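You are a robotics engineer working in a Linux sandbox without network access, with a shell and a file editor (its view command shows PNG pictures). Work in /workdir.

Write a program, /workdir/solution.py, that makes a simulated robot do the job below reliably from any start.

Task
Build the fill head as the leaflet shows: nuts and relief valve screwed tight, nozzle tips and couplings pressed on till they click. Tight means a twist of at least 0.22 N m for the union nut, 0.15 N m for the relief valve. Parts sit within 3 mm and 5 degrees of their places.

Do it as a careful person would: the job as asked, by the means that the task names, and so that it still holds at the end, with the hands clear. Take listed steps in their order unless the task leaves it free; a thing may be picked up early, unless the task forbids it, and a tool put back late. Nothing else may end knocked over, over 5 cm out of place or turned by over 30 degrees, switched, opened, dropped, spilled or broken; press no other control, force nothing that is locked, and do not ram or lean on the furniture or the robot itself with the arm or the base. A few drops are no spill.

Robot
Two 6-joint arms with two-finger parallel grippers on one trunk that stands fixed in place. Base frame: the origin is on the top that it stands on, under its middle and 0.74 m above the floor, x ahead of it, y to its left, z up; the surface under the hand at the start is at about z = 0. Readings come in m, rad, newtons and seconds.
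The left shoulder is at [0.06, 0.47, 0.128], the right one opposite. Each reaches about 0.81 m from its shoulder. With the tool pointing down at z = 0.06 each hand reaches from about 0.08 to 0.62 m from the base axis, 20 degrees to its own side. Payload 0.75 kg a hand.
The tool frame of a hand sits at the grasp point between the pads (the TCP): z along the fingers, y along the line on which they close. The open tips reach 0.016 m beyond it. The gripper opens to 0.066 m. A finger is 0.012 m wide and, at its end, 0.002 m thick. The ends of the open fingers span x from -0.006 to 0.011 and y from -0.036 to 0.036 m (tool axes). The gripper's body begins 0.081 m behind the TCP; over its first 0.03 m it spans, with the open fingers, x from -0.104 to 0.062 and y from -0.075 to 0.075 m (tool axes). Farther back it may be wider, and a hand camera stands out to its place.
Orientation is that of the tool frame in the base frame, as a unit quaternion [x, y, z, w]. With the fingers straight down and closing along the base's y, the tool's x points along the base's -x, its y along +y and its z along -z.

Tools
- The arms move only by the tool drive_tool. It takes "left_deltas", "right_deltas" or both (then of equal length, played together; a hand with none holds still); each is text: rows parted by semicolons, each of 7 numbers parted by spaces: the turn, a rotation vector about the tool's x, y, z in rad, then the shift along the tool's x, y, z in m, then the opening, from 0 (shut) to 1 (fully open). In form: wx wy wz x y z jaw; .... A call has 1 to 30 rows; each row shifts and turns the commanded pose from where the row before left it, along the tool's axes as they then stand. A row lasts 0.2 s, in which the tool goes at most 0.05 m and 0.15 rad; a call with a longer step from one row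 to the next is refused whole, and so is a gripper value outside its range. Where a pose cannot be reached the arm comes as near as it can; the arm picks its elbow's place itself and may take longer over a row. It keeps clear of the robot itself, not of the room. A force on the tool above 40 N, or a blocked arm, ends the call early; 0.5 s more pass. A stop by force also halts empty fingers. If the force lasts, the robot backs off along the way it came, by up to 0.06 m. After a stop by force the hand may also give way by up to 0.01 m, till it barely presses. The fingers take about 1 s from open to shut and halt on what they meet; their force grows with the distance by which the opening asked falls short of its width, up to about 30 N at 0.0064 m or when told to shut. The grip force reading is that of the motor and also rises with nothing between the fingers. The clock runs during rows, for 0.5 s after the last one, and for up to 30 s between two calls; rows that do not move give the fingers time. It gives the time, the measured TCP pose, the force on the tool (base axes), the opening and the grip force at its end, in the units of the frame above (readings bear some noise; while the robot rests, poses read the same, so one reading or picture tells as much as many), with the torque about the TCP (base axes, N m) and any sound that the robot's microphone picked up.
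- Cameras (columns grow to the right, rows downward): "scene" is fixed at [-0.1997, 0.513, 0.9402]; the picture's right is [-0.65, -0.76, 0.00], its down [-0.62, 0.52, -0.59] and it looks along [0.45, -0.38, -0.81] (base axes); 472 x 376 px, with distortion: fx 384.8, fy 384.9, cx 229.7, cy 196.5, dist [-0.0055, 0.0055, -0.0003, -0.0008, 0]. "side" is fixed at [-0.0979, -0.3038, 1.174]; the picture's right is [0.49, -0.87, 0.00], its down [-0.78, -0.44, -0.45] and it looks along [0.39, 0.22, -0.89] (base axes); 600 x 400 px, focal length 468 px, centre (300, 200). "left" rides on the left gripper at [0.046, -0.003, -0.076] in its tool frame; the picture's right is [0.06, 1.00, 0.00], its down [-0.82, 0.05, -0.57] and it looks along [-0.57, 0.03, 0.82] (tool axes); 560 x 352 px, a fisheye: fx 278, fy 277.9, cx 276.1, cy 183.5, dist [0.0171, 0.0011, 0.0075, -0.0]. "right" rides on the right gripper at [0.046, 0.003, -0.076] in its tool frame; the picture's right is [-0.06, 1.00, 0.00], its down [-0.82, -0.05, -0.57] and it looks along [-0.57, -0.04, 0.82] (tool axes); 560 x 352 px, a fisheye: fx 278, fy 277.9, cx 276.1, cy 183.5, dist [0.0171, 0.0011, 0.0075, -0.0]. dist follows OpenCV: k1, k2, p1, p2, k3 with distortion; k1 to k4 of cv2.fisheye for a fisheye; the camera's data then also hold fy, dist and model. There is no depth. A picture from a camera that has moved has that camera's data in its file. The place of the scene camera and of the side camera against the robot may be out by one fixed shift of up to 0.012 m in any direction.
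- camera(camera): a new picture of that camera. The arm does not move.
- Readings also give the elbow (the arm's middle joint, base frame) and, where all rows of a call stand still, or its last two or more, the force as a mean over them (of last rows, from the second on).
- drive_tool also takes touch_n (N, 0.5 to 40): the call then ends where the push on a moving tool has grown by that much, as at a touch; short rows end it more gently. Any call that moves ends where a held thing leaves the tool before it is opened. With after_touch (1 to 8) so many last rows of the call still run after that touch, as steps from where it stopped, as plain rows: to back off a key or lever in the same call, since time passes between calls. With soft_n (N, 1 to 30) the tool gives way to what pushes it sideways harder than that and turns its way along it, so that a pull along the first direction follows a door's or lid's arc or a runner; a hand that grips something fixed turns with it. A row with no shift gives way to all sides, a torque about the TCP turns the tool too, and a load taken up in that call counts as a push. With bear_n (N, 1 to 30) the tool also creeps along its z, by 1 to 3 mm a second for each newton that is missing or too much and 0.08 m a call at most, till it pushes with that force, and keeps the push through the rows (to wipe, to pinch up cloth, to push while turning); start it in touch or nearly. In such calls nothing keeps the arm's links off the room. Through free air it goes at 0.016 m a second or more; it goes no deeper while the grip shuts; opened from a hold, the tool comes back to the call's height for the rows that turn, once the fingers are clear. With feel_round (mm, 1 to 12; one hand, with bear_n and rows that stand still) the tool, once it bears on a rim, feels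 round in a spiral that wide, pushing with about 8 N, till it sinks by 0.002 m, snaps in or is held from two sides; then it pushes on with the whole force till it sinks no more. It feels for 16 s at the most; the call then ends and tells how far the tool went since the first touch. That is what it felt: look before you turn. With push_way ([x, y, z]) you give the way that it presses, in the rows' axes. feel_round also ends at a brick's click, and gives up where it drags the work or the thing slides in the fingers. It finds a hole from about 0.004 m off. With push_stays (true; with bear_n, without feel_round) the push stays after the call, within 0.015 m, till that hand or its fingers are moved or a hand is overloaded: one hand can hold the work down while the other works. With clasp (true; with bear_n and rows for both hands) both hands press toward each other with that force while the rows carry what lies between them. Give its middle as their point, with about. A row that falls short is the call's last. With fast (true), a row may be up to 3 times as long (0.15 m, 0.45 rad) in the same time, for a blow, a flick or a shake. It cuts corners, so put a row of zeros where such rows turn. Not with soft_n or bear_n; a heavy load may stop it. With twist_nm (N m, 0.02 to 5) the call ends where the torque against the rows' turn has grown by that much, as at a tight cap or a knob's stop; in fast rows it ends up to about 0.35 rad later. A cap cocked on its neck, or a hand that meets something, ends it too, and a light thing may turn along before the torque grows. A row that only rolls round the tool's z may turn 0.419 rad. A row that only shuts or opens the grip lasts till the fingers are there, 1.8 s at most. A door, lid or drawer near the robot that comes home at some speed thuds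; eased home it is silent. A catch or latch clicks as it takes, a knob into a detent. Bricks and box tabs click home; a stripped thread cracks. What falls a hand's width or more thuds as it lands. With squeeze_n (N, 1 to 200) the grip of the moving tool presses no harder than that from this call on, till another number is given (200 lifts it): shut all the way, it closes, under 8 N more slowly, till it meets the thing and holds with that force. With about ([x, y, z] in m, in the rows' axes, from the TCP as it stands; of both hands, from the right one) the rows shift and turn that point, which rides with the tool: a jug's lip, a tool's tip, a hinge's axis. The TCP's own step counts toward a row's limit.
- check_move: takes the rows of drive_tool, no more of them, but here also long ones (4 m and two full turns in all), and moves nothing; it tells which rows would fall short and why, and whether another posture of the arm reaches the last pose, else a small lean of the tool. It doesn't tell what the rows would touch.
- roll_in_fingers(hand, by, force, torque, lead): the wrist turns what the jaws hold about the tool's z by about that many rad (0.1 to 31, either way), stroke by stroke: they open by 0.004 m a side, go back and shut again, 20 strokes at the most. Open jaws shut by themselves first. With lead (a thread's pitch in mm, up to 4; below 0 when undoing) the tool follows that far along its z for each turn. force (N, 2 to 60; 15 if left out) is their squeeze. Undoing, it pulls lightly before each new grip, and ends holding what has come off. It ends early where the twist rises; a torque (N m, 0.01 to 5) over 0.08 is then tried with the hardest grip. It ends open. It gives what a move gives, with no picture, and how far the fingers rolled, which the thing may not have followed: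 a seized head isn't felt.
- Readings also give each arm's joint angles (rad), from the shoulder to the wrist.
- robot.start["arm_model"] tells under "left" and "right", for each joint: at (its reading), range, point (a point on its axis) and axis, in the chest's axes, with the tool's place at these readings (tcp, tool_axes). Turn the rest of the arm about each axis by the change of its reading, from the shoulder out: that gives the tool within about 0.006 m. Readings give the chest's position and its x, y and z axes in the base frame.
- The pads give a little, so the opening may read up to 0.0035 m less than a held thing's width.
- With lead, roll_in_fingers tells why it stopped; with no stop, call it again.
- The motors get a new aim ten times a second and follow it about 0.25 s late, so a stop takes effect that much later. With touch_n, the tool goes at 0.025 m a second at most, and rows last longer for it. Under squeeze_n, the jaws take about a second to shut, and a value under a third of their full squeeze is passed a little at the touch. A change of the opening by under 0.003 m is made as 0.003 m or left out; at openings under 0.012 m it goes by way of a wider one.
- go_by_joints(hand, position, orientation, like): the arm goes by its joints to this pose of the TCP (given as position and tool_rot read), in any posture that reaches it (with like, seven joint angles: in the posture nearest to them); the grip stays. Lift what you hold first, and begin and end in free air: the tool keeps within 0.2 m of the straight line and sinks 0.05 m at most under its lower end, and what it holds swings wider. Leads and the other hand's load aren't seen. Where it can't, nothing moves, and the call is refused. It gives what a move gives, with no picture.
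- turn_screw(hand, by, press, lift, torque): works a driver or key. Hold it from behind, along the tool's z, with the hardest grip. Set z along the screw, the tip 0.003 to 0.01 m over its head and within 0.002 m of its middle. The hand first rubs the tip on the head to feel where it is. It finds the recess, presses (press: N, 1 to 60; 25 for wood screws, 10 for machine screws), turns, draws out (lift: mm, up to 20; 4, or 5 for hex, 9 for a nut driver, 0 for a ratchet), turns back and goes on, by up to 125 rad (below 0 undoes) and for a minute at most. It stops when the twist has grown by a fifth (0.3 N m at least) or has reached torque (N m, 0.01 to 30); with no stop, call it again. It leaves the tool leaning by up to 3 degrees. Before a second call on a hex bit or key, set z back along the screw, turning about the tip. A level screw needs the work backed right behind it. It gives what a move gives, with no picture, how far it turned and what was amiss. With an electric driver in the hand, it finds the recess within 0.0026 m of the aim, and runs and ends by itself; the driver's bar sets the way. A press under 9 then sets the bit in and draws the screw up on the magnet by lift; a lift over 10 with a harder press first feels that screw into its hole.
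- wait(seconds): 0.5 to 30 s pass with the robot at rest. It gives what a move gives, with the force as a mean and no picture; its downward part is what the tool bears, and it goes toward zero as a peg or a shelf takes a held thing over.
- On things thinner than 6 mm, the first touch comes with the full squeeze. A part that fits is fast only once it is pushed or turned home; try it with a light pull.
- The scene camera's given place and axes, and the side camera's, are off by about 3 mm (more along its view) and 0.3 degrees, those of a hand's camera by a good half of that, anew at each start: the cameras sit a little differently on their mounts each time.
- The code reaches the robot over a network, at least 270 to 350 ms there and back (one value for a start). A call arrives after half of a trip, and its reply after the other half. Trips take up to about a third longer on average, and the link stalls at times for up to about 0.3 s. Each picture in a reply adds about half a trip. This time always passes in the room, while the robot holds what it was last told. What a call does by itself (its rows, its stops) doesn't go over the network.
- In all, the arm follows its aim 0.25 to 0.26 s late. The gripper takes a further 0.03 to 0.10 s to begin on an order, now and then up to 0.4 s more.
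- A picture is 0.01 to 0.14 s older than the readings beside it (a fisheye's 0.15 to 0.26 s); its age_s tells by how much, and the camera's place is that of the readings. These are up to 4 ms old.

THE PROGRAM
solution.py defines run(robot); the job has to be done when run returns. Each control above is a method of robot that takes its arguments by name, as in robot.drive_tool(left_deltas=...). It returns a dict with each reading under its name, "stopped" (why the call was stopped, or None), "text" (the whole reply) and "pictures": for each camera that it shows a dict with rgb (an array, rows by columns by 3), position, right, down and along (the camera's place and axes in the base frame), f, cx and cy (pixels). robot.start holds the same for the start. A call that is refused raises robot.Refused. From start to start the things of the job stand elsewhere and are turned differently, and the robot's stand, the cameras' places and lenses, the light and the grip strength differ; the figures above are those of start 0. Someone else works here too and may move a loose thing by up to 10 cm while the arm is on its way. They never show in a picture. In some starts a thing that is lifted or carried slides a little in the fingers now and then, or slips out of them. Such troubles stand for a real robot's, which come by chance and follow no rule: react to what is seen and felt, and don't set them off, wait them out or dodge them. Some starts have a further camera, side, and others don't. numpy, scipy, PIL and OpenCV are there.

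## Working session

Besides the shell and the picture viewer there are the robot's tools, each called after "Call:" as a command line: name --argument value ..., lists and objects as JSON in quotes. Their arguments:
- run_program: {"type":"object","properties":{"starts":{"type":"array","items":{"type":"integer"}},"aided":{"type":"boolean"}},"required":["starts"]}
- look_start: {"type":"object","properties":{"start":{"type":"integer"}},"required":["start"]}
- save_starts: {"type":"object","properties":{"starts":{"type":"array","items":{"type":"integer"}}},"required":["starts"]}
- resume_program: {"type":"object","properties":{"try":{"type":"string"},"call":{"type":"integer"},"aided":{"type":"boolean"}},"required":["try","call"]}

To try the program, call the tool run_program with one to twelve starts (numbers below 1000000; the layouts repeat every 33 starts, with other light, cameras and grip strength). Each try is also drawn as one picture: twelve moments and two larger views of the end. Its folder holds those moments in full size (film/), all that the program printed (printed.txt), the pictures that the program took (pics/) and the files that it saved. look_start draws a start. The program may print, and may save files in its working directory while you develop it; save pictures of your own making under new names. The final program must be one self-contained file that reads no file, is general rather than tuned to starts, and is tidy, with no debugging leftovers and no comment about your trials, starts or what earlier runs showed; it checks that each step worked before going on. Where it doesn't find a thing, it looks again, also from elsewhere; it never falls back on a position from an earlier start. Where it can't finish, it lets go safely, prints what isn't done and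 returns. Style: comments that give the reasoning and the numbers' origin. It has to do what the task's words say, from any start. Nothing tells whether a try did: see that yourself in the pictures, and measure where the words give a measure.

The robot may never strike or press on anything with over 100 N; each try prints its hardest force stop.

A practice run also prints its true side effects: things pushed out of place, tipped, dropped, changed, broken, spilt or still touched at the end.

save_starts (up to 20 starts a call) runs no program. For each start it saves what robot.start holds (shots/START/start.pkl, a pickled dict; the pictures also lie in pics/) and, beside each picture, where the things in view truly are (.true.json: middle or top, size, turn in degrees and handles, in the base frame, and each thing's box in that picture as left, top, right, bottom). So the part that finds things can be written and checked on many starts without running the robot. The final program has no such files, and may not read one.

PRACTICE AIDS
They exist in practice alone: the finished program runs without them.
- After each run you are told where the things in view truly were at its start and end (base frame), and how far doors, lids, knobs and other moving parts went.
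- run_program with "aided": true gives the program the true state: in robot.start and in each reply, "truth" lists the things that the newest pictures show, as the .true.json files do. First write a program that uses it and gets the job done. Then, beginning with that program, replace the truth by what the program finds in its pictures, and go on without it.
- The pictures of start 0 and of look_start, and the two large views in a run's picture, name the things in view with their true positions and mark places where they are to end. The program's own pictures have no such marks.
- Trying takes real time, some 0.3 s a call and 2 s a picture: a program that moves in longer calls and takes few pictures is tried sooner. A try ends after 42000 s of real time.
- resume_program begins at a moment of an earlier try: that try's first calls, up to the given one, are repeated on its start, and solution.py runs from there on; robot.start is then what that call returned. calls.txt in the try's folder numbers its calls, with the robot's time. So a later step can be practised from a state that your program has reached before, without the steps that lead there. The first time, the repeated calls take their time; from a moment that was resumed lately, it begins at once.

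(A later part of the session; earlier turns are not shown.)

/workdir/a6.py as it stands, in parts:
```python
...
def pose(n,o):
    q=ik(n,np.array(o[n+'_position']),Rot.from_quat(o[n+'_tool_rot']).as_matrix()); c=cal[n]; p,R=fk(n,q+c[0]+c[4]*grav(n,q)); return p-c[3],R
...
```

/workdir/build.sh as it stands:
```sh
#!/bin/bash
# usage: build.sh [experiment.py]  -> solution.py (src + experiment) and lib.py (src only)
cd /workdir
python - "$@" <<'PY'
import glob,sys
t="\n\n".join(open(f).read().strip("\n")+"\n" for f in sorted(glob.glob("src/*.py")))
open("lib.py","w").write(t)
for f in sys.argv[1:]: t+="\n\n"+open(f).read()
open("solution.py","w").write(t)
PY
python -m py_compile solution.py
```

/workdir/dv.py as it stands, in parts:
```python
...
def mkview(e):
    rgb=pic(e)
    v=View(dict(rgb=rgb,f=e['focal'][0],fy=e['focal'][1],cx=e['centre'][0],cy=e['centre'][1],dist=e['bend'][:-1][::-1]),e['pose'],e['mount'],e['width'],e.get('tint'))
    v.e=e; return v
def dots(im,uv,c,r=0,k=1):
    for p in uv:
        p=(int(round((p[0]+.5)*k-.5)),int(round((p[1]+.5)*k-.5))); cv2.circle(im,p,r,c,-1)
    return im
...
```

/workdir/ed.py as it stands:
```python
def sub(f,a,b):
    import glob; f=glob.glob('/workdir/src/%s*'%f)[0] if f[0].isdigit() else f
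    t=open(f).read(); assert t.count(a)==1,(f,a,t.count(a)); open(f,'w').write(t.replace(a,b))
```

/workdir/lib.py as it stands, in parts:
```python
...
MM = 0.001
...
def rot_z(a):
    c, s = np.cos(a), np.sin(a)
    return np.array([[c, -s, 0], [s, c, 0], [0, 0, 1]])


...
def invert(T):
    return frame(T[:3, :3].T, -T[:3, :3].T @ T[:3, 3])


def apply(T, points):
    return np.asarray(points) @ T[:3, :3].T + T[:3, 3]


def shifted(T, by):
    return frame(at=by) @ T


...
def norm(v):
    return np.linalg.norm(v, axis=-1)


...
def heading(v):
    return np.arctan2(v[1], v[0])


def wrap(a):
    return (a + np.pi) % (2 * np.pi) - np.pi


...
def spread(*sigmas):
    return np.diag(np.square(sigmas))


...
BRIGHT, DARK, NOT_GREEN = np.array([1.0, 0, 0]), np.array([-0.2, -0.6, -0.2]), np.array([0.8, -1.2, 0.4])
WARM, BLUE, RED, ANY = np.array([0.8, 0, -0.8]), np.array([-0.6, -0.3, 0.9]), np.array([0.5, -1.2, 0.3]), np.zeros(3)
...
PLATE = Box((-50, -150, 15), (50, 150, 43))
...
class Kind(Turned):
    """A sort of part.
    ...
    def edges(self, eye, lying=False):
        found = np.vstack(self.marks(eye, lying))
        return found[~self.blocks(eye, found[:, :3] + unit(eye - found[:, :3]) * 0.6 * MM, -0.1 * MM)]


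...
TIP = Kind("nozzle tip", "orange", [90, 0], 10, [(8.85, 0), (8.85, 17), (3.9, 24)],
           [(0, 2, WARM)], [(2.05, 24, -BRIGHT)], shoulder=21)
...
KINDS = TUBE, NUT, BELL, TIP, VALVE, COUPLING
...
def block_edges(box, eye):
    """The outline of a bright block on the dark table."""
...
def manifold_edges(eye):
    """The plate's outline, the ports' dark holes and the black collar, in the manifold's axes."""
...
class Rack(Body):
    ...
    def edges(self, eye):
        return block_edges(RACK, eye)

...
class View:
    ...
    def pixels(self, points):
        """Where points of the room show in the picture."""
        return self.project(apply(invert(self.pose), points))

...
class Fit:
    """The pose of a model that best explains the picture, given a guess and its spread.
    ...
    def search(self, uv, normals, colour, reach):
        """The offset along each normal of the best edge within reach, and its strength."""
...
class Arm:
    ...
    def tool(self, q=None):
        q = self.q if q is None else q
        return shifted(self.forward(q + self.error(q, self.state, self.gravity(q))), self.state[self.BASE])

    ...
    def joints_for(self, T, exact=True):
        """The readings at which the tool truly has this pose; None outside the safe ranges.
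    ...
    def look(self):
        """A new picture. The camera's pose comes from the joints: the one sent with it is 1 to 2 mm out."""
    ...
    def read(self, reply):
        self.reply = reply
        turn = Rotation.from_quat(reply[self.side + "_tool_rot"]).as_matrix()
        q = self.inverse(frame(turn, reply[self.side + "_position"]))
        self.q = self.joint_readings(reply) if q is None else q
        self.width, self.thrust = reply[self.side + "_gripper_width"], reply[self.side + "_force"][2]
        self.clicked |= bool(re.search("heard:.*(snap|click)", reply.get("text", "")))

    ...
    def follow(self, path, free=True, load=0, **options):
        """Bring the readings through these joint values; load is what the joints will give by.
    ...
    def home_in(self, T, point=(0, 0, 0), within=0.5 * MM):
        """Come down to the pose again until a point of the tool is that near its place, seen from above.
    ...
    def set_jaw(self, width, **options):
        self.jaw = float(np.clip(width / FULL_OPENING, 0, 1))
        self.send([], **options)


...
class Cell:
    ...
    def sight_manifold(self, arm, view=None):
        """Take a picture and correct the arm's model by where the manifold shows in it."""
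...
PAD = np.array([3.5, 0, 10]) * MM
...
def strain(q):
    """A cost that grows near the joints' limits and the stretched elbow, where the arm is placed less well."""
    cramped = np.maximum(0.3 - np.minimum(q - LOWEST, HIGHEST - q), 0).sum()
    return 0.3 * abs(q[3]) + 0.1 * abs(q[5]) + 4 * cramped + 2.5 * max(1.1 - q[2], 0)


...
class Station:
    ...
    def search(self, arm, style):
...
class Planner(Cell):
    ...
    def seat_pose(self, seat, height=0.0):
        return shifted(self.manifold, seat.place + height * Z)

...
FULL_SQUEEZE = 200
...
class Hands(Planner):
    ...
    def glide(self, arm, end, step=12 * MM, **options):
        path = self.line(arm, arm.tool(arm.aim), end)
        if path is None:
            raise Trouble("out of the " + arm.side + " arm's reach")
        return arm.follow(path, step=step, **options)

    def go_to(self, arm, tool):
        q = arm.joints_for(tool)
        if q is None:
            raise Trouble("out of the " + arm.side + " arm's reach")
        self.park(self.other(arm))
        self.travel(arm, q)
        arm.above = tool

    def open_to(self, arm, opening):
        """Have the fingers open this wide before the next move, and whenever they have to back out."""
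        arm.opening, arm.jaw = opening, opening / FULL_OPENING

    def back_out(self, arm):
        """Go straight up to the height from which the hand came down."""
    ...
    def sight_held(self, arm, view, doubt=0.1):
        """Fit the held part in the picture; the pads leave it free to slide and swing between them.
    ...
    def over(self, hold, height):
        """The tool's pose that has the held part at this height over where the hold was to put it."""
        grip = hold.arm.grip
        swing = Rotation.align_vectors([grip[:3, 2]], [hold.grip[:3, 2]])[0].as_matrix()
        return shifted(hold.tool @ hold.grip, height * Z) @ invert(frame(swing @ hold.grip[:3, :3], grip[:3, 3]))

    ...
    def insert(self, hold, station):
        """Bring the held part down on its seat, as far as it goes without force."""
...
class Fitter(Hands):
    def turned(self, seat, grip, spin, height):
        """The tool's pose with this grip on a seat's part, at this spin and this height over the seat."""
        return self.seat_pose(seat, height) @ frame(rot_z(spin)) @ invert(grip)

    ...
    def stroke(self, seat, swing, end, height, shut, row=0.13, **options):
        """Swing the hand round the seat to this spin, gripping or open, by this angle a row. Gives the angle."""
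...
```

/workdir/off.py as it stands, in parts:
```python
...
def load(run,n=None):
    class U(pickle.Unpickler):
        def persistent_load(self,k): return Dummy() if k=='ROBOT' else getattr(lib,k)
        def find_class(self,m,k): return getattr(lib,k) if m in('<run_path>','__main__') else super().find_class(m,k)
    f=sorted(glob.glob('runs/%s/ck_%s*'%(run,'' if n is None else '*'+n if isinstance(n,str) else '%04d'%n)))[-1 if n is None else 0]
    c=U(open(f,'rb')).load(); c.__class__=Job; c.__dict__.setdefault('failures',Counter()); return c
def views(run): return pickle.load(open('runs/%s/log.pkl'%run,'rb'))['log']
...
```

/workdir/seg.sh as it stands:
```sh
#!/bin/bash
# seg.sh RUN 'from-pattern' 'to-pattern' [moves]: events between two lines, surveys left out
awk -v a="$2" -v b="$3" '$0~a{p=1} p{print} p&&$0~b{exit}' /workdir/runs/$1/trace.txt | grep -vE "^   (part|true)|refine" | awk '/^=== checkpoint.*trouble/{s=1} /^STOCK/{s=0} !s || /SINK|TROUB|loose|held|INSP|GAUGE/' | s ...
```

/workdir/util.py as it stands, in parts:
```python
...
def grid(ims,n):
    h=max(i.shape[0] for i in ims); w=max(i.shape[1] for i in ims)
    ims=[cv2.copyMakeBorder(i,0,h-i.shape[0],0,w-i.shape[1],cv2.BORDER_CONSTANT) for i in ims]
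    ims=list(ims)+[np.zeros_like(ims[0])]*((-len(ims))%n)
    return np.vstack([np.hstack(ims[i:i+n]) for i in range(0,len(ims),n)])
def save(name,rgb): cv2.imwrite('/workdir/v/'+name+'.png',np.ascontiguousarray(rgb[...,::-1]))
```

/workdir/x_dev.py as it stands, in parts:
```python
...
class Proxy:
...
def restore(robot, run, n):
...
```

```bash
cd /workdir && cat > t40.py <<'E'
from off import *
import lib
def mk(r,L,rt,r2): return Kind("nozzle tip","orange",[90,0],10,[(r,0),(r,17*L/24),(rt,L)],[(0,2,WARM)],[(r2,L,-BRIGHT)],shoulder=21)
K=[mk(8.85,24,3.9,2.05),mk(9,24,3.9,2.05),mk(9,24,4,2.05),mk(9.1,24,4,2.05),mk(9,25,4,2.05)]
out=[]
for run in ('045_start23','045_start24','045_start26','045_start28','045_start52'):
    c=load(run); 
    for e in views(run):
        for who,s,g,p in e['fits']:
            P=e['pose']@p
            if who=='gauge' and P[2,3]>.14:
                v=mkview(e); seat=min((s for s in c.seats if s.kind is TIP),key=lambda s:norm(c.seat_pose(s)[:3,3]-P[:3,3])); pose=c.seat_pose(seat); row=[]
                for k in K:
                    f=Fit(v,invert(v.pose)@pose,spread(.02,.02,.01,.7*MM,.7*MM,3*MM),k.edges)
                    row+=[(v.pose@f.pose-pose)[2,3]*1e3,f.quality]
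                out.append(row)
out=np.array(out); print(len(out),out.mean(0),out.std(0))
E
python t40.py
```

```text
37 [ 1.38  0.96  0.17  0.96  0.14  0.96 -0.68  0.96 -0.66  0.95] [0.51 0.01 0.4  0.01 0.42 0.01 0.38 0.01 0.47 0.02]
```

```bash
cd /workdir && python - <<'E'
import sys; sys.path.insert(0,'.')
from ed import sub
sub('25','[(8.85, 0), (8.85, 17), (3.9, 24)]','[(9, 0), (9, 17), (4, 24)]')
E
./build.sh; W=120 ./seg.sh 045_start52 'DONE relief' 'DONE fill tube 4' m | grep -vE "^ [0-9]+ " | head -60; cat bv.py | head -30
```

```text
DONE relief valve 169 431s cpu 28 mem 264
=== checkpoint 169 relief valve
WAY fill tube 4 [472. 103. 65.] r-45(1.5+1.2)
 v61 M n0 sh0.00 q0.00 d [0. 0. 0.] ax [0. 0. 0.]
 v61 fit_of n68 sh0.91 q0.82 d [-0.3 0.6 -0.6] ax [0.3 -0.5 0. ]
 v62 held n108 q0.74/0.74 pad [-0.5 -0.1 0.5] lean -1.1 
 v63 M n14 sh1.00 q0.98 d [-0.1 -0.6 -0. ] ax [0. 0.1 -0. ]
 v63 held n110 q0.69/0.70 
 v64 M n10 sh1.00 q0.95 d [0.4 0. 0.1] ax [-0.1 -0. -0. ]
 v64 held n109 q0.71/0.73 
SINK fill tube 11.6 of 0.0 F20
 v65 M n11 sh1.00 q1.00 d [0.3 -0.3 0.1] ax [-0.1 0.1 -0. ]
 v65 held n110 q0.69/0.76 
 v66 M n11 sh1.00 q0.96 d [0.5 -0.7 0.2] ax [-0.1 0.1 -0. ]
 v66 held n110 q0.67/0.68 
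SINK fill tube 11.4 of 0.0 F18
 v67 M n10 sh1.00 q0.98 d [0.1 -0.2 0. ] ax [-0. 0. -0.]
 v67 held n109 q0.68/0.70 
SINK fill tube 11.6 of 0.0 F18
 v68 M n9 sh1.00 q0.96 d [-0. -0.1 -0. ] ax [0. 0. -0.]
 v68 held n110 q0.66/0.72 
SINK fill tube 11.4 of 0.0 F20
 v69 M n11 sh1.00 q0.96 d [0.4 -0.3 0.1] ax [-0.1 0. -0. ]
 v69 held n105 q0.62/0.71 
SINK fill tube 11.3 of 0.0 F19
 v70 M n9 sh1.00 q0.97 d [0.1 0.3 0. ] ax [-0. -0. -0.]
 v70 held n93 q0.58/0.61 
SINK fill tube 11.0 of 0.0 F16
 v71 M n9 sh1.00 q0.97 d [-0.1 -0. -0. ] ax [0. 0. -0.]
 v71 held n88 q0.53/0.74 pad [-0.5 -0. -0.5] lean 6.6 SLID
 v72 M n0 sh0.00 q0.00 d [0. 0. 0.] ax [0. 0. 0.]
 v72 held n99 q0.69/0.69 
SINK fill tube -0.1 of 0.0 F8
 v73 M n64 sh0.90 q0.78 d [0.2 -0.5 -0.3] ax [0.1 0.1 -0. ]
 v73 gauge n108 sh0.92 q0.78 d [-0. -0. 0.2] ax [0.3 -0.5 -0. ]
GAUGE fill tube 4 [-0. -0. 0.1] ax [0.3 -0.5]
DONE fill tube 4 264 578s cpu 32 mem 264
# bv.py RUN:a:b:x,y,z ... -> crops round a point in the best survey views
from off import *
def crops(spec,n=6,R=45,size=260):
    run,a,b,p=spec.split(':'); p=np.array(eval(p))*1e-3; L=views(run); V=[mkview(L[i]) for i in range(int(a),int(b)+1)]; out=[]
    for v in best_views(V,p,n):
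        uv=v.pixels(p); k=size/2/R; M=np.array([[k,0,size/2-k*uv[0]],[0,k,size/2-k*uv[1]]])
        im=cv2.warpAffine(v.rgb,M,(size,size),flags=cv2.INTER_CUBIC).clip(0,255).astype(np.uint8); cv2.putText(im,'%s %d'%(run[-2:],int(a)+V.index(v)),(3,14),0,.5,(255,255,0),1); out.append(im)
    return out
if __name__=='__main__': util.save('m',util.grid(sum((crops(s) for s in sys.argv[1:]),[]),6))
```

```bash
cd /workdir && cat > fv.py <<'E'
# fv.py RUN i j ...: views with the manifold model (green) and the held part (red)
from off import *
run=sys.argv[1]; L=views(run); c=load(run); ims=[]
for i in map(int,sys.argv[2:]):
    e=L[i]; v=mkview(e); k=1.5; im=cv2.resize(v.rgb.astype(np.uint8),None,fx=k,fy=k,interpolation=cv2.INTER_CUBIC)
    eye=apply(invert(c.manifold),v.pose[:3,3]); dots(im,v.pixels(apply(c.manifold,manifold_edges(eye)[:,:3])),(0,255,0),1,k)
    if e['kind']:
        K=next(x for x in KINDS if x.name==e['kind']); P=v.pose@invert(v.mount)@e['grip']; dots(im,v.pixels(apply(P,K.edges(apply(invert(P),v.pose[:3,3]))[:,:3])),(255,0,0),0,k)
    ims.append(im)
util.save('m',util.grid(ims,2))
E
python fv.py 045_start52 64 73; ls v/m*
```

```text
v/m.png
v/m1.png
v/m2.png
v/m_bell.png
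v/m_coupling.png
v/m_nut.png
v/m_tip.png
v/m_valve.png
```

View /workdir/v/m.png

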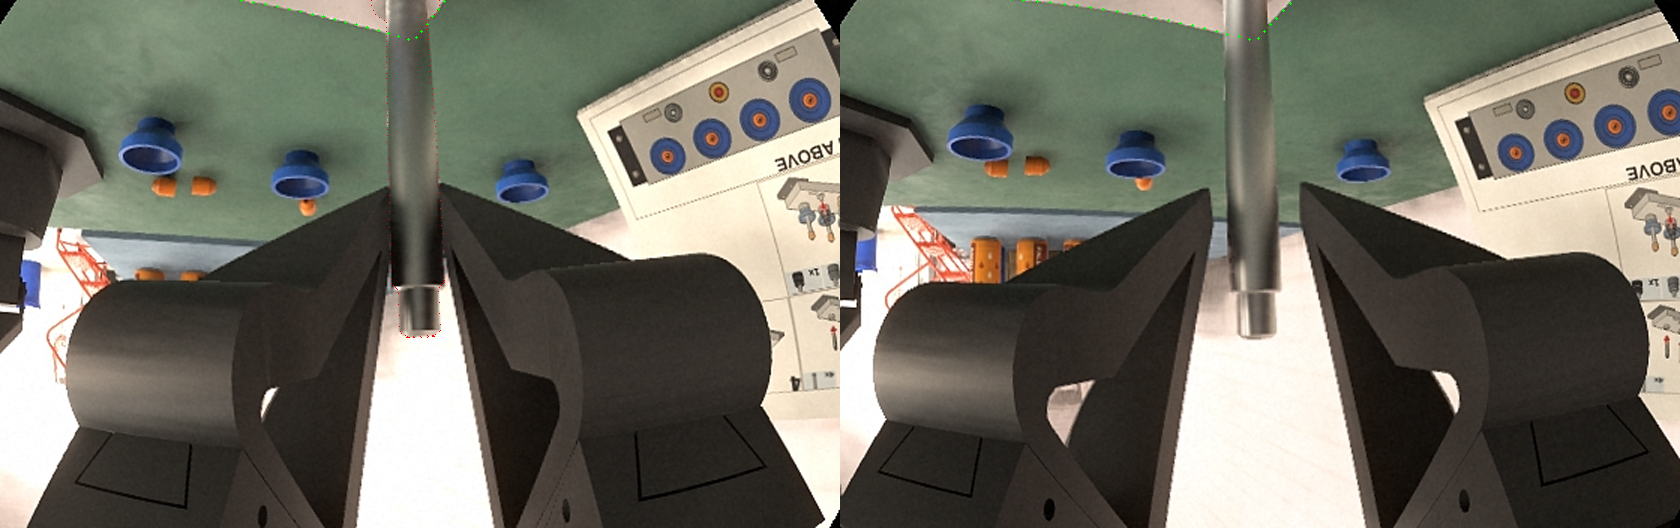

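```bash
cd /workdir && cat > t41.py <<'E'
import sys,re,glob,collections
import numpy as np
R=collections.defaultdict(list)
for f in sorted(glob.glob('runs/04[35]*/trace.txt')):
    way='';M=None;first=True
    for l in open(f):
        if l.startswith('WAY') and 'removal' not in l: way=l.split(']')[-1].split('(')[0].strip(); first=True
        m=re.search(r'sight_manifold n(\d+) sh([\d.]+)',l)
        if m: M=(int(m[1]),float(m[2]))
        if l.startswith('SINK') and 'of -1.0' not in l and first:
            first=False; k=l.split()[2] if l.split()[1]!='coupling' else 'coupling'; h=float(re.search(r'(-?[\d.]+) of',l)[1])
            ok=h<dict(tube=5,nut=11,bell=5,tip=10,coupling=10.7,valve=7).get(k,0)
            R[k].append((way,M[0],M[1],ok))
for k,v in R.items():
    print(k,len(v),'miss',sum(not x[3] for x in v),' blind',sum(x[1]<25 for x in v),'blind miss',sum(x[1]<25 and not x[3] for x in v))
    print('   misses',[x[:3] for x in v if not x[3]]); print('   few',[x[:2] for x in v if x[3] and x[1]<35]); print('   leans',sorted(collections.Counter(int(x[0][1:]) for x in v if '/' not in x[0] and x[0][1:].lstrip('-').isdigit()).items()))
E
python t41.py
```

```text
valve 16 miss 0  blind 0 blind miss 0
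   misses []
   few []
   leans [(-62, 10), (-52, 3), (52, 2), (62, 1)]
tube 65 miss 5  blind 8 blind miss 3
   misses [('l-52', 0, 0.0), ('l-25', 33, 1.0), ('l-12', 33, 1.0), ('l-37', 24, 1.0), ('r-45', 10, 1.0)]
   few [('r-45', 19), ('l-52', 0), ('l-37', 23), ('l-25', 30), ('r-45', 0), ('l-52', 0), ('l-12', 34), ('l-25', 30)]
   leans [(-52, 3), (-45, 3), (-37, 11), (-25, 14), (-12, 34)]
nut 63 miss 0  blind 0 blind miss 0
   misses []
   few [('l37', 31)]
   leans [(-45, 2), (-37, 8), (-25, 49), (37, 4)]
bell 60 miss 5  blind 0 blind miss 0
   misses [('r-12', 38, 0.95), ('r0', 56, 0.93), ('r12', 73, 0.88), ('r-12', 46, 0.98), ('r25', 140, 0.89)]
   few []
   leans [(-52, 2), (-12, 14), (0, 37), (12, 2), (25, 5)]
tip 60 miss 1  blind 0 blind miss 0
   misses [('r0', 88, 0.99)]
   few []
   leans [(-12, 11), (0, 48), (12, 1)]
coupling 28 miss 5  blind 3 blind miss 1
   misses [('l0', 17, 1.0), ('r0', 35, 0.97), ('r0', 30, 0.91), ('r-12', 118, 0.91), ('r0', 49, 0.91)]
   few [('r0', 27), ('l0', 34), ('l0', 16), ('l0', 29), ('r0', 23), ('r0', 34), ('l0', 34), ('l0', 34)]
   leans [(-12, 3), (0, 25)]
```

```bash
cd /workdir && cat > e5.py <<'E'
from ed import sub
sub('55','''        self.arms, self.failures = planner.arms, planner.failures
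''','''        self.arms, self.failures, self.manifold = planner.arms, planner.failures, planner.manifold
''')
sub('55','''                cost = strain(q) + tilt + doubt + self.failures[kind, arm, style]
''','''                cost = strain(q) + tilt + doubt + self.failures[kind, arm, style] + 2.5 * self.blindness(arm, tool)
''')
sub('55','''    def gap(self, hold):''','''    def blindness(self, arm, tool):
        """Over a seat the hand is placed by the plate's outline: 0 if it sees 0.3 m of that, 1 if none."""
        if not self.seat:
            return 0
        camera = shifted(tool, (self.rise - 10 * MM) * Z) @ arm.given_mount
        x, y, z = apply(invert(camera) @ self.manifold, PLATE_OUTLINE).T
        above_fingers = (abs(x) < 1.3 * z) & (-0.7 * z < y) & (y < 0.3 * abs(x))
        return max(0, 1 - above_fingers.sum() / 60)

    def gap(self, hold):''')
sub('25','''def manifold_edges(eye):''','''PLATE_OUTLINE = block_edges(PLATE, Z)[:, :3]


def manifold_edges(eye):''')
E
PYTHONPATH=. python e5.py; ./build.sh; cat > t42.py <<'E'
from off import *
print(len(PLATE_OUTLINE)); R=[]
for run in ['045_start52','045_start25','043_start20','043_start22','045_start23','045_start24']:
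    c=load(run); n={}
    for l in open('runs/%s/trace.txt'%run):
        m=re.search(r'v(\d+) sight_manifold n(\d+)',l)
        if m: n[int(m[1])]=int(m[2])
    for i,e in enumerate(views(run)):
        if e['kind'] and i in n and abs((e['pose']-c.manifold)[0,3])<.15 and abs((e['pose']-c.manifold)[1,3])<.22:
            x,y,z=apply(invert(e['pose'])@c.manifold,PLATE_OUTLINE).T
            R.append((((abs(x)<1.3*z)&(-.7*z<y)&(y<.3*abs(x))).sum(),n[i]))
R=np.array(R)
for a in range(0,110,10):
    s=R[(R[:,0]>=a)&(R[:,0]<a+10),1]
    if len(s): print(a,len(s),np.percentile(s,[0,25,50,75]))
E
python t42.py
```

```text
160
0 19 [0.  0.  0.  4.5]
10 11 [10.  11.  14.  16.5]
20 14 [23.   28.5  31.5  32.75]
30 18 [27.   34.   43.   54.25]
40 7 [40. 62. 65. 67.]
50 12 [34.   46.25 53.5  88.25]
60 31 [ 19.   37.   58.  213.5]
70 9 [ 41.  58.  61. 137.]
80 17 [33. 53. 58. 61.]
90 22 [40.  56.5 64.  75. ]
100 23 [44.  57.5 71.  83.5]
```

```bash
cd /workdir && cat > e6.py <<'E'
from ed import sub
sub('60','''        for attempt in range(7):
            aside = rot_z(attempt * 2.2) @ X * 1.3 * MM * (attempt > 1)
''','''        # The chamfers catch a part from about 1.7 mm off; failing that, places round about are tried.
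        for attempt, radius in enumerate([0] * 2 + [1.3 * MM] * 3 + [2.4 * MM] * 5):
            aside = rot_z(attempt * 2.4) @ X * radius
''')
sub('60','''5 * MM):
                return
''','''5 * MM):
                return
            # Bearing on the rim may have shifted it in the fingers.
            self.glide(arm, self.over(hold, floor + seat.entry + 5 * MM))
            self.sight_held(arm, arm.look(), 1)
''')
sub('65','enough = 30 if seat.clicked else 42','enough = 24 if seat.clicked else 42')
E
PYTHONPATH=. python e6.py; ./build.sh; W=150 ./seg.sh 045_start27 'DONE nozzle tip 4' 'DONE nozzle tip 3' m | awk '/SINK noz/{n++} n>=2' | head -60; grep -h "stopped in" runs/045_start27/trace.txt | grep -v torque | cut -c1-200
```

```text
SINK nozzle tip 9.1 of 7.0 F5
 1425 3142s l [285 -13 177] off [-0.4 0.9 1.1] w17.0 g33 F [1 1 -1] 
 1426 3143s l [285 -13 177] off [-0.4 1.5 0.5] w17.0 g33 F [2 -2 2] 
 1427 3145s l [285 -12 176] off [-0.8 2.1 -0.1] w17.0 g33 F [3 -4 4] 
 1428 3146s l [285 -11 175] off [-0.9 3. 0. ] w17.0 g33 F [4 -7 14] 
 1429 3147s l [285 -11 174] off [-1. 3.4 0.6] w17.0 g33 F [5 -6 14] 
 1430 3148s l [285 -11 174] off [-1. 3.5 0.9] w17.0 g33 F [6 -9 18] 
 1431 3150s l [284 -9 172] off [-1.5 4.9 -1.6] w17.0 g33 F [9 -15 23] 
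TROUBLE the nozzle tip has slipped out of the fingers < check_load send follow push fit
 1432 3152s l [281 2 146] off [0. 0. 0.] w0.0 g26 F [-1 0 2] heard: snap  stopped in row 2 (left hand): the held thing left the tool; the commanded po
GAUGE nozzle tip 3 [-0.6 -0.5 1.1] ax [1.4 -2.1]
INSPECT True
 1460 3200s r [288 -13 185] off [0. 0. 0.] w10.6 g2 F [2 4 2]  stopped in row 2 (right hand): the held thing left the tool; the commanded pose is now 
GAUGE nozzle tip 3 [-0.7 -0.9 0.7] ax [0.3 0.3]
INSPECT True
  723 1724s l [362 415 133] off [0. 0. 0.] w0.0 g26 F [3 0 2] Mz -0.02 heard: thud stopped in row 6 (left hand): the held thing left the tool; the commanded pose is now the measured one
  1383 3058s r [288 -83 183] off [0. 0. 0.] w13.6 g14 F [0 1 6] Mz 0.01 stops so far: 1, the hardest at 40 N stopped in row 2 (right hand): the force on the tool passed its limit at 40 N (the readings
  1384 3060s r [288 -83 185] off [0. 0. 0.] w11.2 g1 F [3 5 5] Mz 0.01 stops so far: 1, the hardest at 40 N stopped in row 2 (right hand): the held thing left the tool; the commanded pose is now the m
  1432 3152s l [281   2 146] off [0. 0. 0.] w0.0 g26 F [-1  0  2] Mz -0.01 heard: snap stops so far: 1, the hardest at 40 N stopped in row 2 (left hand): the held thing left the tool; the commanded po
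  1459 3199s r [288 -13 182] off [0. 0. 0.] w13.8 g13 F [2 6 6] Mz 0.01 stops so far: 2, the hardest at 40 N stopped in row 2 (right hand): the force on the tool passed its limit at 40 N (the readings
  1460 3200s r [288 -13 185] off [0. 0. 0.] w10.6 g2 F [2 4 2] Mz -0.01 stops so far: 2, the hardest at 40 N stopped in row 2 (right hand): the held thing left the tool; the commanded pose is now the 
  1608 3458s l [288 121 188] off [0. 0. 0.] w0.0 g2 F [-1  2 -1] Mz -0.01 stops so far: 3, the hardest at 40 N stopped in row 2 (left hand): the force on the tool passed its limit at 40 N (the reading
  1669 3554s r [143 -81 161] off [0. 0. 0.] w0.0 g26 F [ 0 -1 -1] Mz -0.05 stops so far: 3, the hardest at 40 N stopped in row 5 (right hand): the held thing left the tool; the commanded pose is now t
```

```bash
cd /workdir && cat > py.py <<'E'
# lateral drift during pushes
import sys,re,numpy as np
np.set_printoptions(precision=1,suppress=True)
for run in sys.argv[1:]:
    L=open('runs/%s/trace.txt'%run).read().split('\n'); buf=[]; o=[]
    for i,l in enumerate(L):
        if l.startswith(('SINK','TROUBLE','DONE','INSPECT','    v')): buf=[]
        m=re.match(r'  (\d+) \d+s (\w) \[ *(-?\d+) +(-?\d+) +(-?\d+)\] off \[(.*?)\] w([\d.]+) g\d+ F \[(.*?)\](.*)',l)
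        if m: buf.append(np.r_[np.array(m[6].split(),float)[:2],np.array(m[8].split(),float)[:2]]); w=float(m[7]); s=m[2]
        if l.startswith('PUSH') and w>14:
            b=np.array(buf[:-1]); d=b-b[0]; k=np.hypot(d[:,0],d[:,1]).argmax(); o.append('%s%s %.1fmm/%.0fN'%(s,'T' if w<20 else 'C',np.hypot(*d[k,:2]),np.hypot(*b[k,2:])))
    print(run[-3:],' '.join(o))
E
python py.py 045_start{52,55,23,24,25,26,27,28} 043_start{15,16,17,18,20,21}
```

```text
t52 rT 0.6mm/9N rT 1.3mm/15N rT 0.4mm/12N lT 2.3mm/17N rC 0.5mm/9N rC 0.4mm/13N
t55 rT 1.0mm/8N lT 1.8mm/13N lT 1.4mm/12N rC 0.6mm/17N
t23 rT 0.3mm/6N rT 0.4mm/10N rT 0.3mm/2N lT 0.9mm/9N rC 0.2mm/6N rC 0.7mm/9N
t24 rT 0.9mm/13N rT 3.5mm/12N rT 3.1mm/15N lT 4.6mm/14N rC 1.8mm/15N rC 1.1mm/19N
t25 rT 0.7mm/8N rT 2.3mm/16N lT 1.3mm/12N lT 1.0mm/7N rC 1.0mm/14N rC 1.1mm/6N
t26 rT 2.7mm/6N lT 0.4mm/10N lT 1.3mm/14N lT 0.8mm/13N rC 0.4mm/23N lC 0.8mm/17N
t27 rT 0.5mm/6N lT 0.5mm/7N lT 0.9mm/4N rC 0.4mm/4N lC 6.1mm/16N
t28 rT 0.4mm/2N lT 2.0mm/12N lT 1.3mm/11N lT 1.3mm/9N rC 0.3mm/12N lC 0.7mm/7N
t15 rT 0.4mm/3N rT 0.6mm/9N rT 2.9mm/6N lT 1.5mm/20N rC 0.2mm/5N rC 0.4mm/8N
t16 rT 0.2mm/7N rT 0.3mm/9N rT 2.8mm/7N lT 5.0mm/13N rC 0.3mm/14N lC 0.1mm/3N
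t17 rT 0.1mm/2N rT 0.6mm/10N lT 3.8mm/11N lT 0.3mm/9N rC 1.6mm/17N lC 0.2mm/8N
t18 rT 0.3mm/11N rT 5.5mm/9N lT 4.5mm/12N lT 0.5mm/6N rC 0.6mm/7N lC 0.4mm/13N
t20 rT 0.3mm/8N rT 0.4mm/7N rT 2.5mm/15N lT 0.4mm/6N rC 0.6mm/11N rC 0.4mm/9N
t21 rT 0.3mm/6N rT 0.1mm/7N rT 0.2mm/2N lT 1.2mm/11N rC 0.6mm/9N lC 0.6mm/4N
```

```bash
cd /workdir && cat > e7.py <<'E'
from ed import sub
sub('65','''        enough = 24 if seat.clicked else 42
        for force in range(6, 43, 3):
            height = -arm.miss(home, point)[2]
            q = arm.joints_for(shifted(home, (height - 1 * MM) * Z))
''','''        enough, start, aside = 24 if seat.clicked else 42, arm.miss(home, point), np.zeros(3)
        for force in range(6, 43, 3):
            # What the hand has drifted sideways all the same is steered against.
            miss = arm.miss(home, point)
            height, aside = -miss[2], np.clip(aside + 0.6 * (miss - start) * [1, 1, 0], -6 * MM, 6 * MM)
            q = arm.joints_for(shifted(home, aside + (height - 1 * MM) * Z))
''')
sub('65','arm.joints_for(shifted(home, (height - 2 * MM) * Z))','arm.joints_for(shifted(home, aside + (height - 2 * MM) * Z))')
E
PYTHONPATH=. python e7.py; grep -l crack runs/04*/trace.txt; ls runs/045_start25 runs/045_start24 | grep -E "nut_1|valve"; W=170 ./seg.sh 045_start24 'DONE union nut 2' 'DONE union nut 1' m | tail -22; grep -E "torque grew" runs/045_start2[456]/trace.txt | sed -E 's/.*Mz ([-0-9.]+).*row ([0-9]+).*/\1@\2/' | tr '\n' ' '
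```

```text
ck_0155_relief_valve.pkl
ck_0633_union_nut_1.pkl
ck_0202_relief_valve.pkl
ck_0747_union_nut_1.pkl
 v133 gauge n40 sh0.83 q0.81 d [0.2 0. -1.1] ax [-0. -0.1 -0. ]
GAUGE union nut 1 [0.2 0. 2.9] ax [-0. -0.1]
 616 1532s l [333 23 74] off [0.9 0.1 1.9] w32.8 g32 F [-12 16 0] 
 618 1541s l [329 23 73] off [0.2 0.2 0.1] w41.6 g0 F [-3 12 -1] 
 v134 M n45 sh0.87 q0.78 d [0.2 0.1 -0.4] ax [-0. -0. -0.]
 v134 gauge n40 sh0.83 q0.82 d [-0.1 -0.1 -1. ] ax [-0. -0.1 -0. ]
GAUGE union nut 1 [-0.1 -0.1 1.9] ax [-0. -0.1]
 621 1552s l [333 23 73] off [0.6 0.1 2.1] w32.8 g33 F [-12 15 1] 
 623 1561s l [329 23 73] off [0.2 0.6 0.5] w41.8 g0 F [-4 12 -1] 
 v135 M n48 sh0.94 q0.85 d [0.3 0.1 0.1] ax [-0. -0. -0.]
 v135 gauge n40 sh0.83 q0.82 d [-0.1 -0.1 -0.9] ax [-0.1 -0.1 -0. ]
GAUGE union nut 1 [-0.1 -0.1 1. ] ax [-0.1 -0.1]
 626 1572s l [332 24 71] off [0. 0. 0.] w33.0 g33 F [11 -9 7] stopped in row 4 (left hand): the torque grew by the amount asked; the commanded pose is now the measured on
 628 1581s l [327 22 72] off [-1.8 -0.9 0.9] w41.6 g0 F [-4 13 -1] 
 v136 M n47 sh0.90 q0.82 d [0. 0.1 -0.2] ax [0. -0. -0.]
 v136 gauge n39 sh0.81 q0.80 d [-0.2 -0.2 -0.8] ax [-0.1 -0. -0. ]
GAUGE union nut 1 [-0.2 -0.2 0.1] ax [-0.1 -0. ]
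 630 1583s l [329 21 71] off [0.3 -1.5 0.2] w41.6 g0 F [1 0 2] 
 631 1585s l [328 22 70] off [0. 0. 0.] w33.0 g33 F [-1 8 -6] stopped in row 3 (left hand): the torque grew by the amount asked; the commanded pose is now the measured on
 632 1590s l [330 24 70] off [0.2 -0.8 -0.5] w42.0 g0 F [-7 7 -2] 
 633 1594s l [331 25 192] off [0.9 0.4 0.4] w42.0 g0 F [-1 1 -5] 
DONE union nut 1 633 1594s cpu 66 mem 264
-0.29@16 -0.16@4 -0.47@13 -0.37@11 -0.22@4 -0.40@4 -0.04@5 -0.28@5 -0.11@4 -0.22@3 -0.35@17 -0.25@4 -0.19@12 -0.34@4 -0.12@4 -0.18@6 -0.39@4 -0.37@4 -0.20@13 -0.38@4 -0.30@17 -0.30@4 -0.41@13 -0.27@4 -0.22@5 -0.32@9 -0.56@4 0.12@5 -0.11@13 0.15@16 
```

```bash
cd /workdir && cat > x_e.py <<'E'
def run(robot):
    job = restore(Proxy(robot), '045_start24', 633)
    for seat in [job.seats[i] for i in (8, 7, 6, 5, 0)]:
        swing = job.swing(seat); arm = swing.arm; c = job.seat_pose(seat)[:3, 3]
        job.open_to(arm, swing.opening)
        job.go_to(arm, job.turned(seat, swing.grip, swing.entry, seat.entry + 10 * MM))
        for level in (15 * MM, 0):
            job.sight_manifold(arm); job.glide(arm, job.turned(seat, swing.grip, swing.entry, level))
        spin = max(swing.last + 0.1, swing.first - 0.8)
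        job.stroke(seat, swing, spin, 0, False); job.sight_manifold(arm); arm.home_in(job.turned(seat, swing.grip, spin, 0), PAD, 1 * MM)
        def state():
            th = [t for t in robot.camera(camera=arm.side).get('truth', []) if norm(np.array(t['centre'][:2]) - c[:2]) < 0.02 and t['name'].split()[-1] == seat.kind.name.split()[-1]]
            F, M = np.array(arm.reply[arm.side + '_force']), np.array(arm.reply[arm.side + '_moment'])
            return '%.0f:%s/%.2f' % (np.degrees(wrap(heading((arm.tool() @ swing.grip)[:3, 0]) - spin)), '%.0f' % th[0]['yaw'] if th else '?', (M + np.cross(arm.tool()[:3, 3] - c, F))[2])
        out = [state()]; arm.set_jaw(0, squeeze_n=FULL_SQUEEZE); out.append(state())
        for d in [*np.arange(1, 12) * 0.045, None, *(0.45 - np.arange(0, 15) * 0.05)]:
            if d is None: out.append('\n   FORWARD'); continue
            arm.follow([arm.joints_for(job.turned(seat, swing.grip, spin + d, 0))], free=False, pause=2); out.append(state())
        print(seat.name, ' '.join(out))
        job.stroke(seat, swing, swing.entry, 0, False); job.back_out(arm)
E
./build.sh x_dev.py x_e.py
```

```text
(no output)
```

Call:
resume_program --try "045_start24" --call 633 --aided true

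```text
start 24: the program ran to its end; ended at 1990 s after 325 calls; force stops 0; side effects: none; picture: runs/046_start24/film.png
truly, at the start (base frame, m): fill tube middle [0.372, 0.282, 0.066], turned -115.0 degrees; can bell middle [0.466, -0.209, 0.015], turned -93.0 degrees; fill tube middle [0.353, 0.242, 0.066], turned -115.0 degrees; can bell middle [0.536, -0.375, 0.015], turned -89.0 degrees; fill tube middle [0.334, 0.201, 0.066], turned -115.0 degrees; can bell middle [0.18, -0.281, 0.015], turned -18.0 degrees; fill tube middle [0.315, 0.16, 0.066], turned -115.0 degrees; can bell middle [0.257, -0.5, 0.015], turned -173.0 degrees; union nut middle [0.43, 0.04, 0.009], turned -48.0 degrees; nozzle tip middle [0.29, -0.299, 0.009], turned 56.0 degrees; union nut middle [0.488, -0.03, 0.009], turned 27.0 degrees; nozzle tip middle [0.397, -0.352, 0.009], turned -113.0 degrees; union nut middle [0.094, 0.112, 0.009], turned 14.0 degrees; nozzle tip middle [0.344, -0.322, 0.009], turned 107.0 degrees; union nut middle [0.175, 0.157, 0.009], turned -9.0 degrees; nozzle tip middle [0.436, -0.297, 0.009], turned 178.0 degrees
truly, at the end (base frame, m): fill tube middle [0.332, 0.025, 0.102], turned -141.0 degrees; can bell middle [0.466, -0.209, 0.015], turned -93.0 degrees; fill tube middle [0.332, -0.046, 0.102], turned -139.0 degrees; can bell middle [0.536, -0.375, 0.015], turned -89.0 degrees; fill tube middle [0.332, -0.115, 0.102], turned 92.0 degrees; can bell middle [0.18, -0.281, 0.015], turned -18.0 degrees; fill tube middle [0.332, -0.185, 0.102], turned -161.0 degrees; can bell middle [0.257, -0.5, 0.015], turned -173.0 degrees; union nut middle [0.332, -0.115, 0.057], turned -141.0 degrees; nozzle tip middle [0.29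, -0.299, 0.009], turned 56.0 degrees; union nut middle [0.332, -0.185, 0.057], turned 10.0 degrees; nozzle tip middle [0.397, -0.352, 0.009], turned -113.0 degrees; union nut middle [0.332, 0.025, 0.057], turned 123.0 degrees; nozzle tip middle [0.344, -0.322, 0.009], turned 107.0 degrees; union nut middle [0.332, -0.045, 0.057], turned -88.0 degrees; nozzle tip middle [0.436, -0.297, 0.009], turned 178.0 degrees
union nut 1 0:125/0.06 0:126/-0.20 1:126/-0.38 4:126/-0.42 6:127/-0.48 9:127/-0.32 12:128/-0.37 14:128/-0.36 17:128/-0.29 20:128/-0.27 23:128/-0.23 25:128/-0.30 28:130/-0.32 
   FORWARD 26:129/0.27 24:127/0.56 22:125/0.58 19:124/0.63 16:124/0.57 13:124/0.56 10:123/0.53 6:123/0.45 3:123/0.35 1:123/0.29 -3:123/0.21 -6:123/0.17 -8:123/0.41 -10:123/0.47 -13:123/0.55
union nut 2 0:-84/0.16 -0:-84/0.24 2:-82/-0.33 5:-79/-0.16 7:-77/-0.14 10:-74/-0.15 13:-71/-0.20 15:-69/-0.18 18:-66/-0.15 19:-62/-1.15 21:-60/-2.39 22:-58/-2.67 24:-57/-3.06 
   FORWARD 23:-58/-0.54 23:-57/0.09 20:-60/0.16 17:-62/0.16 14:-65/0.16 12:-68/0.18 9:-71/0.16 6:-73/0.23 3:-76/0.20 1:-79/0.30 -2:-81/0.38 -5:-83/0.45 -7:-85/0.47 -10:-87/0.59 -12:-88/0.93
union nut 3 0:-143/0.17 0:-143/0.34 2:-143/-0.26 5:-143/-0.30 7:-142/-0.43 10:-140/-0.35 12:-139/-0.45 15:-136/-0.36 18:-133/-0.31 20:-130/-0.21 23:-128/-0.19 25:-125/-0.22 28:-122/-0.17 
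   FORWARD 25:-125/0.17 23:-127/0.21 20:-130/0.17 17:-133/0.29 15:-135/0.40 12:-137/0.56 10:-139/0.50 8:-140/0.68 4:-141/0.60 1:-141/0.58 -2:-141/0.61 -4:-141/0.57 -8:-141/0.50 -10:-141/2.27 -12:-141/2.42
union nut 4 0:15/-0.16 1:15/0.02 2:15/-0.32 4:16/-0.33 7:19/-0.21 10:21/-0.16 12:24/-0.15 15:27/-0.22 18:29/-0.16 21:32/-0.19 23:35/-0.16 26:37/-0.18 28:40/-0.17 
   FORWARD 26:37/0.18 23:35/0.19 20:31/0.20 17:28/0.18 14:25/0.20 12:23/0.16 9:20/0.21 6:17/0.29 4:15/0.41 1:13/0.50 -1:12/0.59 -4:11/0.70 -7:10/0.62 -10:10/0.55 -13:10/0.48
relief valve -0:?/0.00 -0:?/0.04 1:?/-0.29 4:?/-0.14 7:?/-0.19 9:?/-0.23 12:?/-0.29 14:?/-0.29 17:?/-0.23 20:?/-0.17 23:?/-0.20 25:?/-0.16 28:?/-0.13 
   FORWARD 26:?/0.12 23:?/0.19 21:?/0.25 18:?/0.27 16:?/0.29 13:?/0.35 10:?/0.34 7:?/0.32 4:?/0.34 2:?/0.41 -2:?/0.35 -4:?/0.36 -7:?/0.28 -10:?/0.25 -13:?/0.33
```

```bash
cd /workdir
cat > e8.py <<'E'
from ed import sub
sub('65','''                # A tight part stops such a stroke at once. The stop comes 0.25 s late, which adds 0.3 N m or so.
                turned, met, tight = turned + angle, met or resisted, met and resisted and angle < 0.4
''','''                # A tight part stops such a stroke at once.
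                turned, met, tight = turned + angle, met or resisted, met and resisted and angle < 0.4
            # The stop is only good to about 0.1 N m. For a margin the stroke goes on till the pads slip, at about 0.5 N m.
            self.stroke(seat, swing, end, height - 1 * MM, True, 0.05)
''')
E
PYTHONPATH=. python e8.py; sed -n 1,75p src/35_plan.py; python - <<'E'
import json,glob,numpy as np
A=[]
for s in range(33):
    for f in glob.glob('shots/%d/pics/*.true.json'%s):
        A+=[t['centre'] for t in json.load(open(f))['things']]
A=np.unique(np.array(A),axis=0); print(A.min(0),A.max(0)); print(A[A[:,0]<0.06])
E
```

```text
# --------------------------------------------------------------------------
# Finding things: the pictures are laid over each other in a plan of the table.
# --------------------------------------------------------------------------

class Plan:
    """The table from above, at the height of the parts' middles, averaged over the views."""

    STEP, HEIGHT = 2 * MM, 14 * MM

    def __init__(self, views, known, low=(-0.08, -0.74), high=(0.72, 0.64)):
        self.low = np.array(low)
        x, y = np.meshgrid(*(np.arange(a, b, self.STEP) for a, b in zip(low, high)), indexing="ij")
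        self.points = np.stack([x, y, 0 * x + self.HEIGHT], -1)
        total = np.zeros(x.shape + (5,))
        for view in views:
            hidden = view.cover([piece for body in known for piece in body.pieces()])
            uv = view.pixels(self.points)
            # Views from straight above have the least parallax.
            weight = unit(view.pose[:3, 3] - self.points)[..., 2] ** 6 * view.shows(uv, view.free > hidden)
            layers = np.dstack([view.rgb, view.foreign(), np.ones(hidden.shape)]).astype(np.float32)
            total += weight[..., None] * np.dstack([sample(layers[..., :4], uv), np.ones(x.shape)])
        self.seen = total[..., 4] > 0.03
        mean = total / (total[..., 4:] + 1e-6)
        self.rgb, foreign = mean[..., :3], mean[..., 3]
        # Glare pales the table; what is not table stands out from that.
        glare = cv2.medianBlur(np.uint8(255 * np.minimum(foreign, 0.6) * self.seen), 51) / 255
        self.taken = self.seen & (foreign > 0.55 + 0.4 * glare)

    def cells(self, points):
        return np.clip(np.round((points[..., :2] - self.low) / self.STEP), 0, np.array(self.seen.shape) - 1).astype(np.int32)

    def relief(self, bodies):
        """The height of the highest of these bodies over each cell."""
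        heights = np.zeros(self.seen.shape, np.float32)
        for piece in sorted((piece for body in bodies for piece in body.pieces()), key=lambda piece: piece[:, 2].max()):
            cv2.fillConvexPoly(heights, cv2.convexHull(self.cells(piece[:, :2])[:, ::-1].copy()), float(piece[:, 2].max()))
        return heights

    def blobs(self, least):
        """The masks of the things in the plan, less their parts that are narrower than least."""
        holes, _ = label(~self.taken)
        solid = self.taken | (np.bincount(holes.ravel())[holes] * self.STEP ** 2 < 900 * MM ** 2)
        disc = cv2.getStructuringElement(cv2.MORPH_ELLIPSE, (round(least / self.STEP) | 1,) * 2)
        labels, count = label(cv2.morphologyEx(np.uint8(solid), cv2.MORPH_OPEN, disc, borderValue=0))
        return [blob for k in range(count) if (blob := labels == k + 1).sum() * self.STEP ** 2 > 130 * MM ** 2]

    def strike(self, pose, length, width):
        """Leave a rectangle out of the further search."""
        inside = (abs(apply(invert(pose), self.points)[..., :2]) < np.array([length, width]) / 2 + self.STEP).all(-1)
        self.seen[inside] = self.taken[inside] = False

    def rectangle(self, blob):
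        """The pose (x along its length) and the sides of the least rectangle round a blob."""
        corners = cv2.boxPoints(cv2.minAreaRect(np.float32(self.points[blob][:, :2])))
        short, long = sorted(corners[[1, 3]] - corners[0], key=norm)
        return frame(rot_z(heading(long)), np.r_[corners.mean(0), 0]), norm(long), norm(short)

    def hue(self, blob):
        """The name of a blob's colour, judged against the table round it."""
        table = np.median(self.rgb[binary_dilation(blob, iterations=12) & self.seen & ~self.taken], 0)
        colour = np.median(self.rgb[binary_erosion(blob)], 0)
        red, _, blue = np.log((colour + 8) / (colour[1] + 8)) - np.log((table + 8) / (table[1] + 8)) - [0.23, 0, 0.13]
        return "blue" if blue - red > 0.45 else "grey" if red - blue < 0.45 else "brass" if red < -0.55 * blue else "orange"

    def apart(self, blob):
        """Whether bare table is seen round most of a blob."""
        ring = binary_dilation(np.pad(blob, 4), iterations=4) & ~binary_dilation(np.pad(blob, 4))
        return np.pad(self.seen & ~self.taken, 4)[ring].mean() > 0.4

    def guesses(self, blob, kind):
        """The resting poses of this kind of part, with how well each one's outline matches the blob."""
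        points = self.points[blob][:, :2]
        centre = points.mean(0)
        cells = tuple(np.clip(np.round((points - centre) / self.STEP).astype(int) + 40, 0, 80).T)
        for rest in kind.rests:
[-0.029 -0.628  0.009] [0.639 0.49  0.066]
[[-0.029  0.287  0.009]
 [ 0.038 -0.239  0.015]
 [ 0.048  0.129  0.009]
 [ 0.052  0.087  0.009]
 [ 0.058  0.282  0.009]]
```

```bash
cd /workdir && ./build.sh x_dev.py && rm -rf runs/*/pics runs/043*/views
```

```text
(no output)
```

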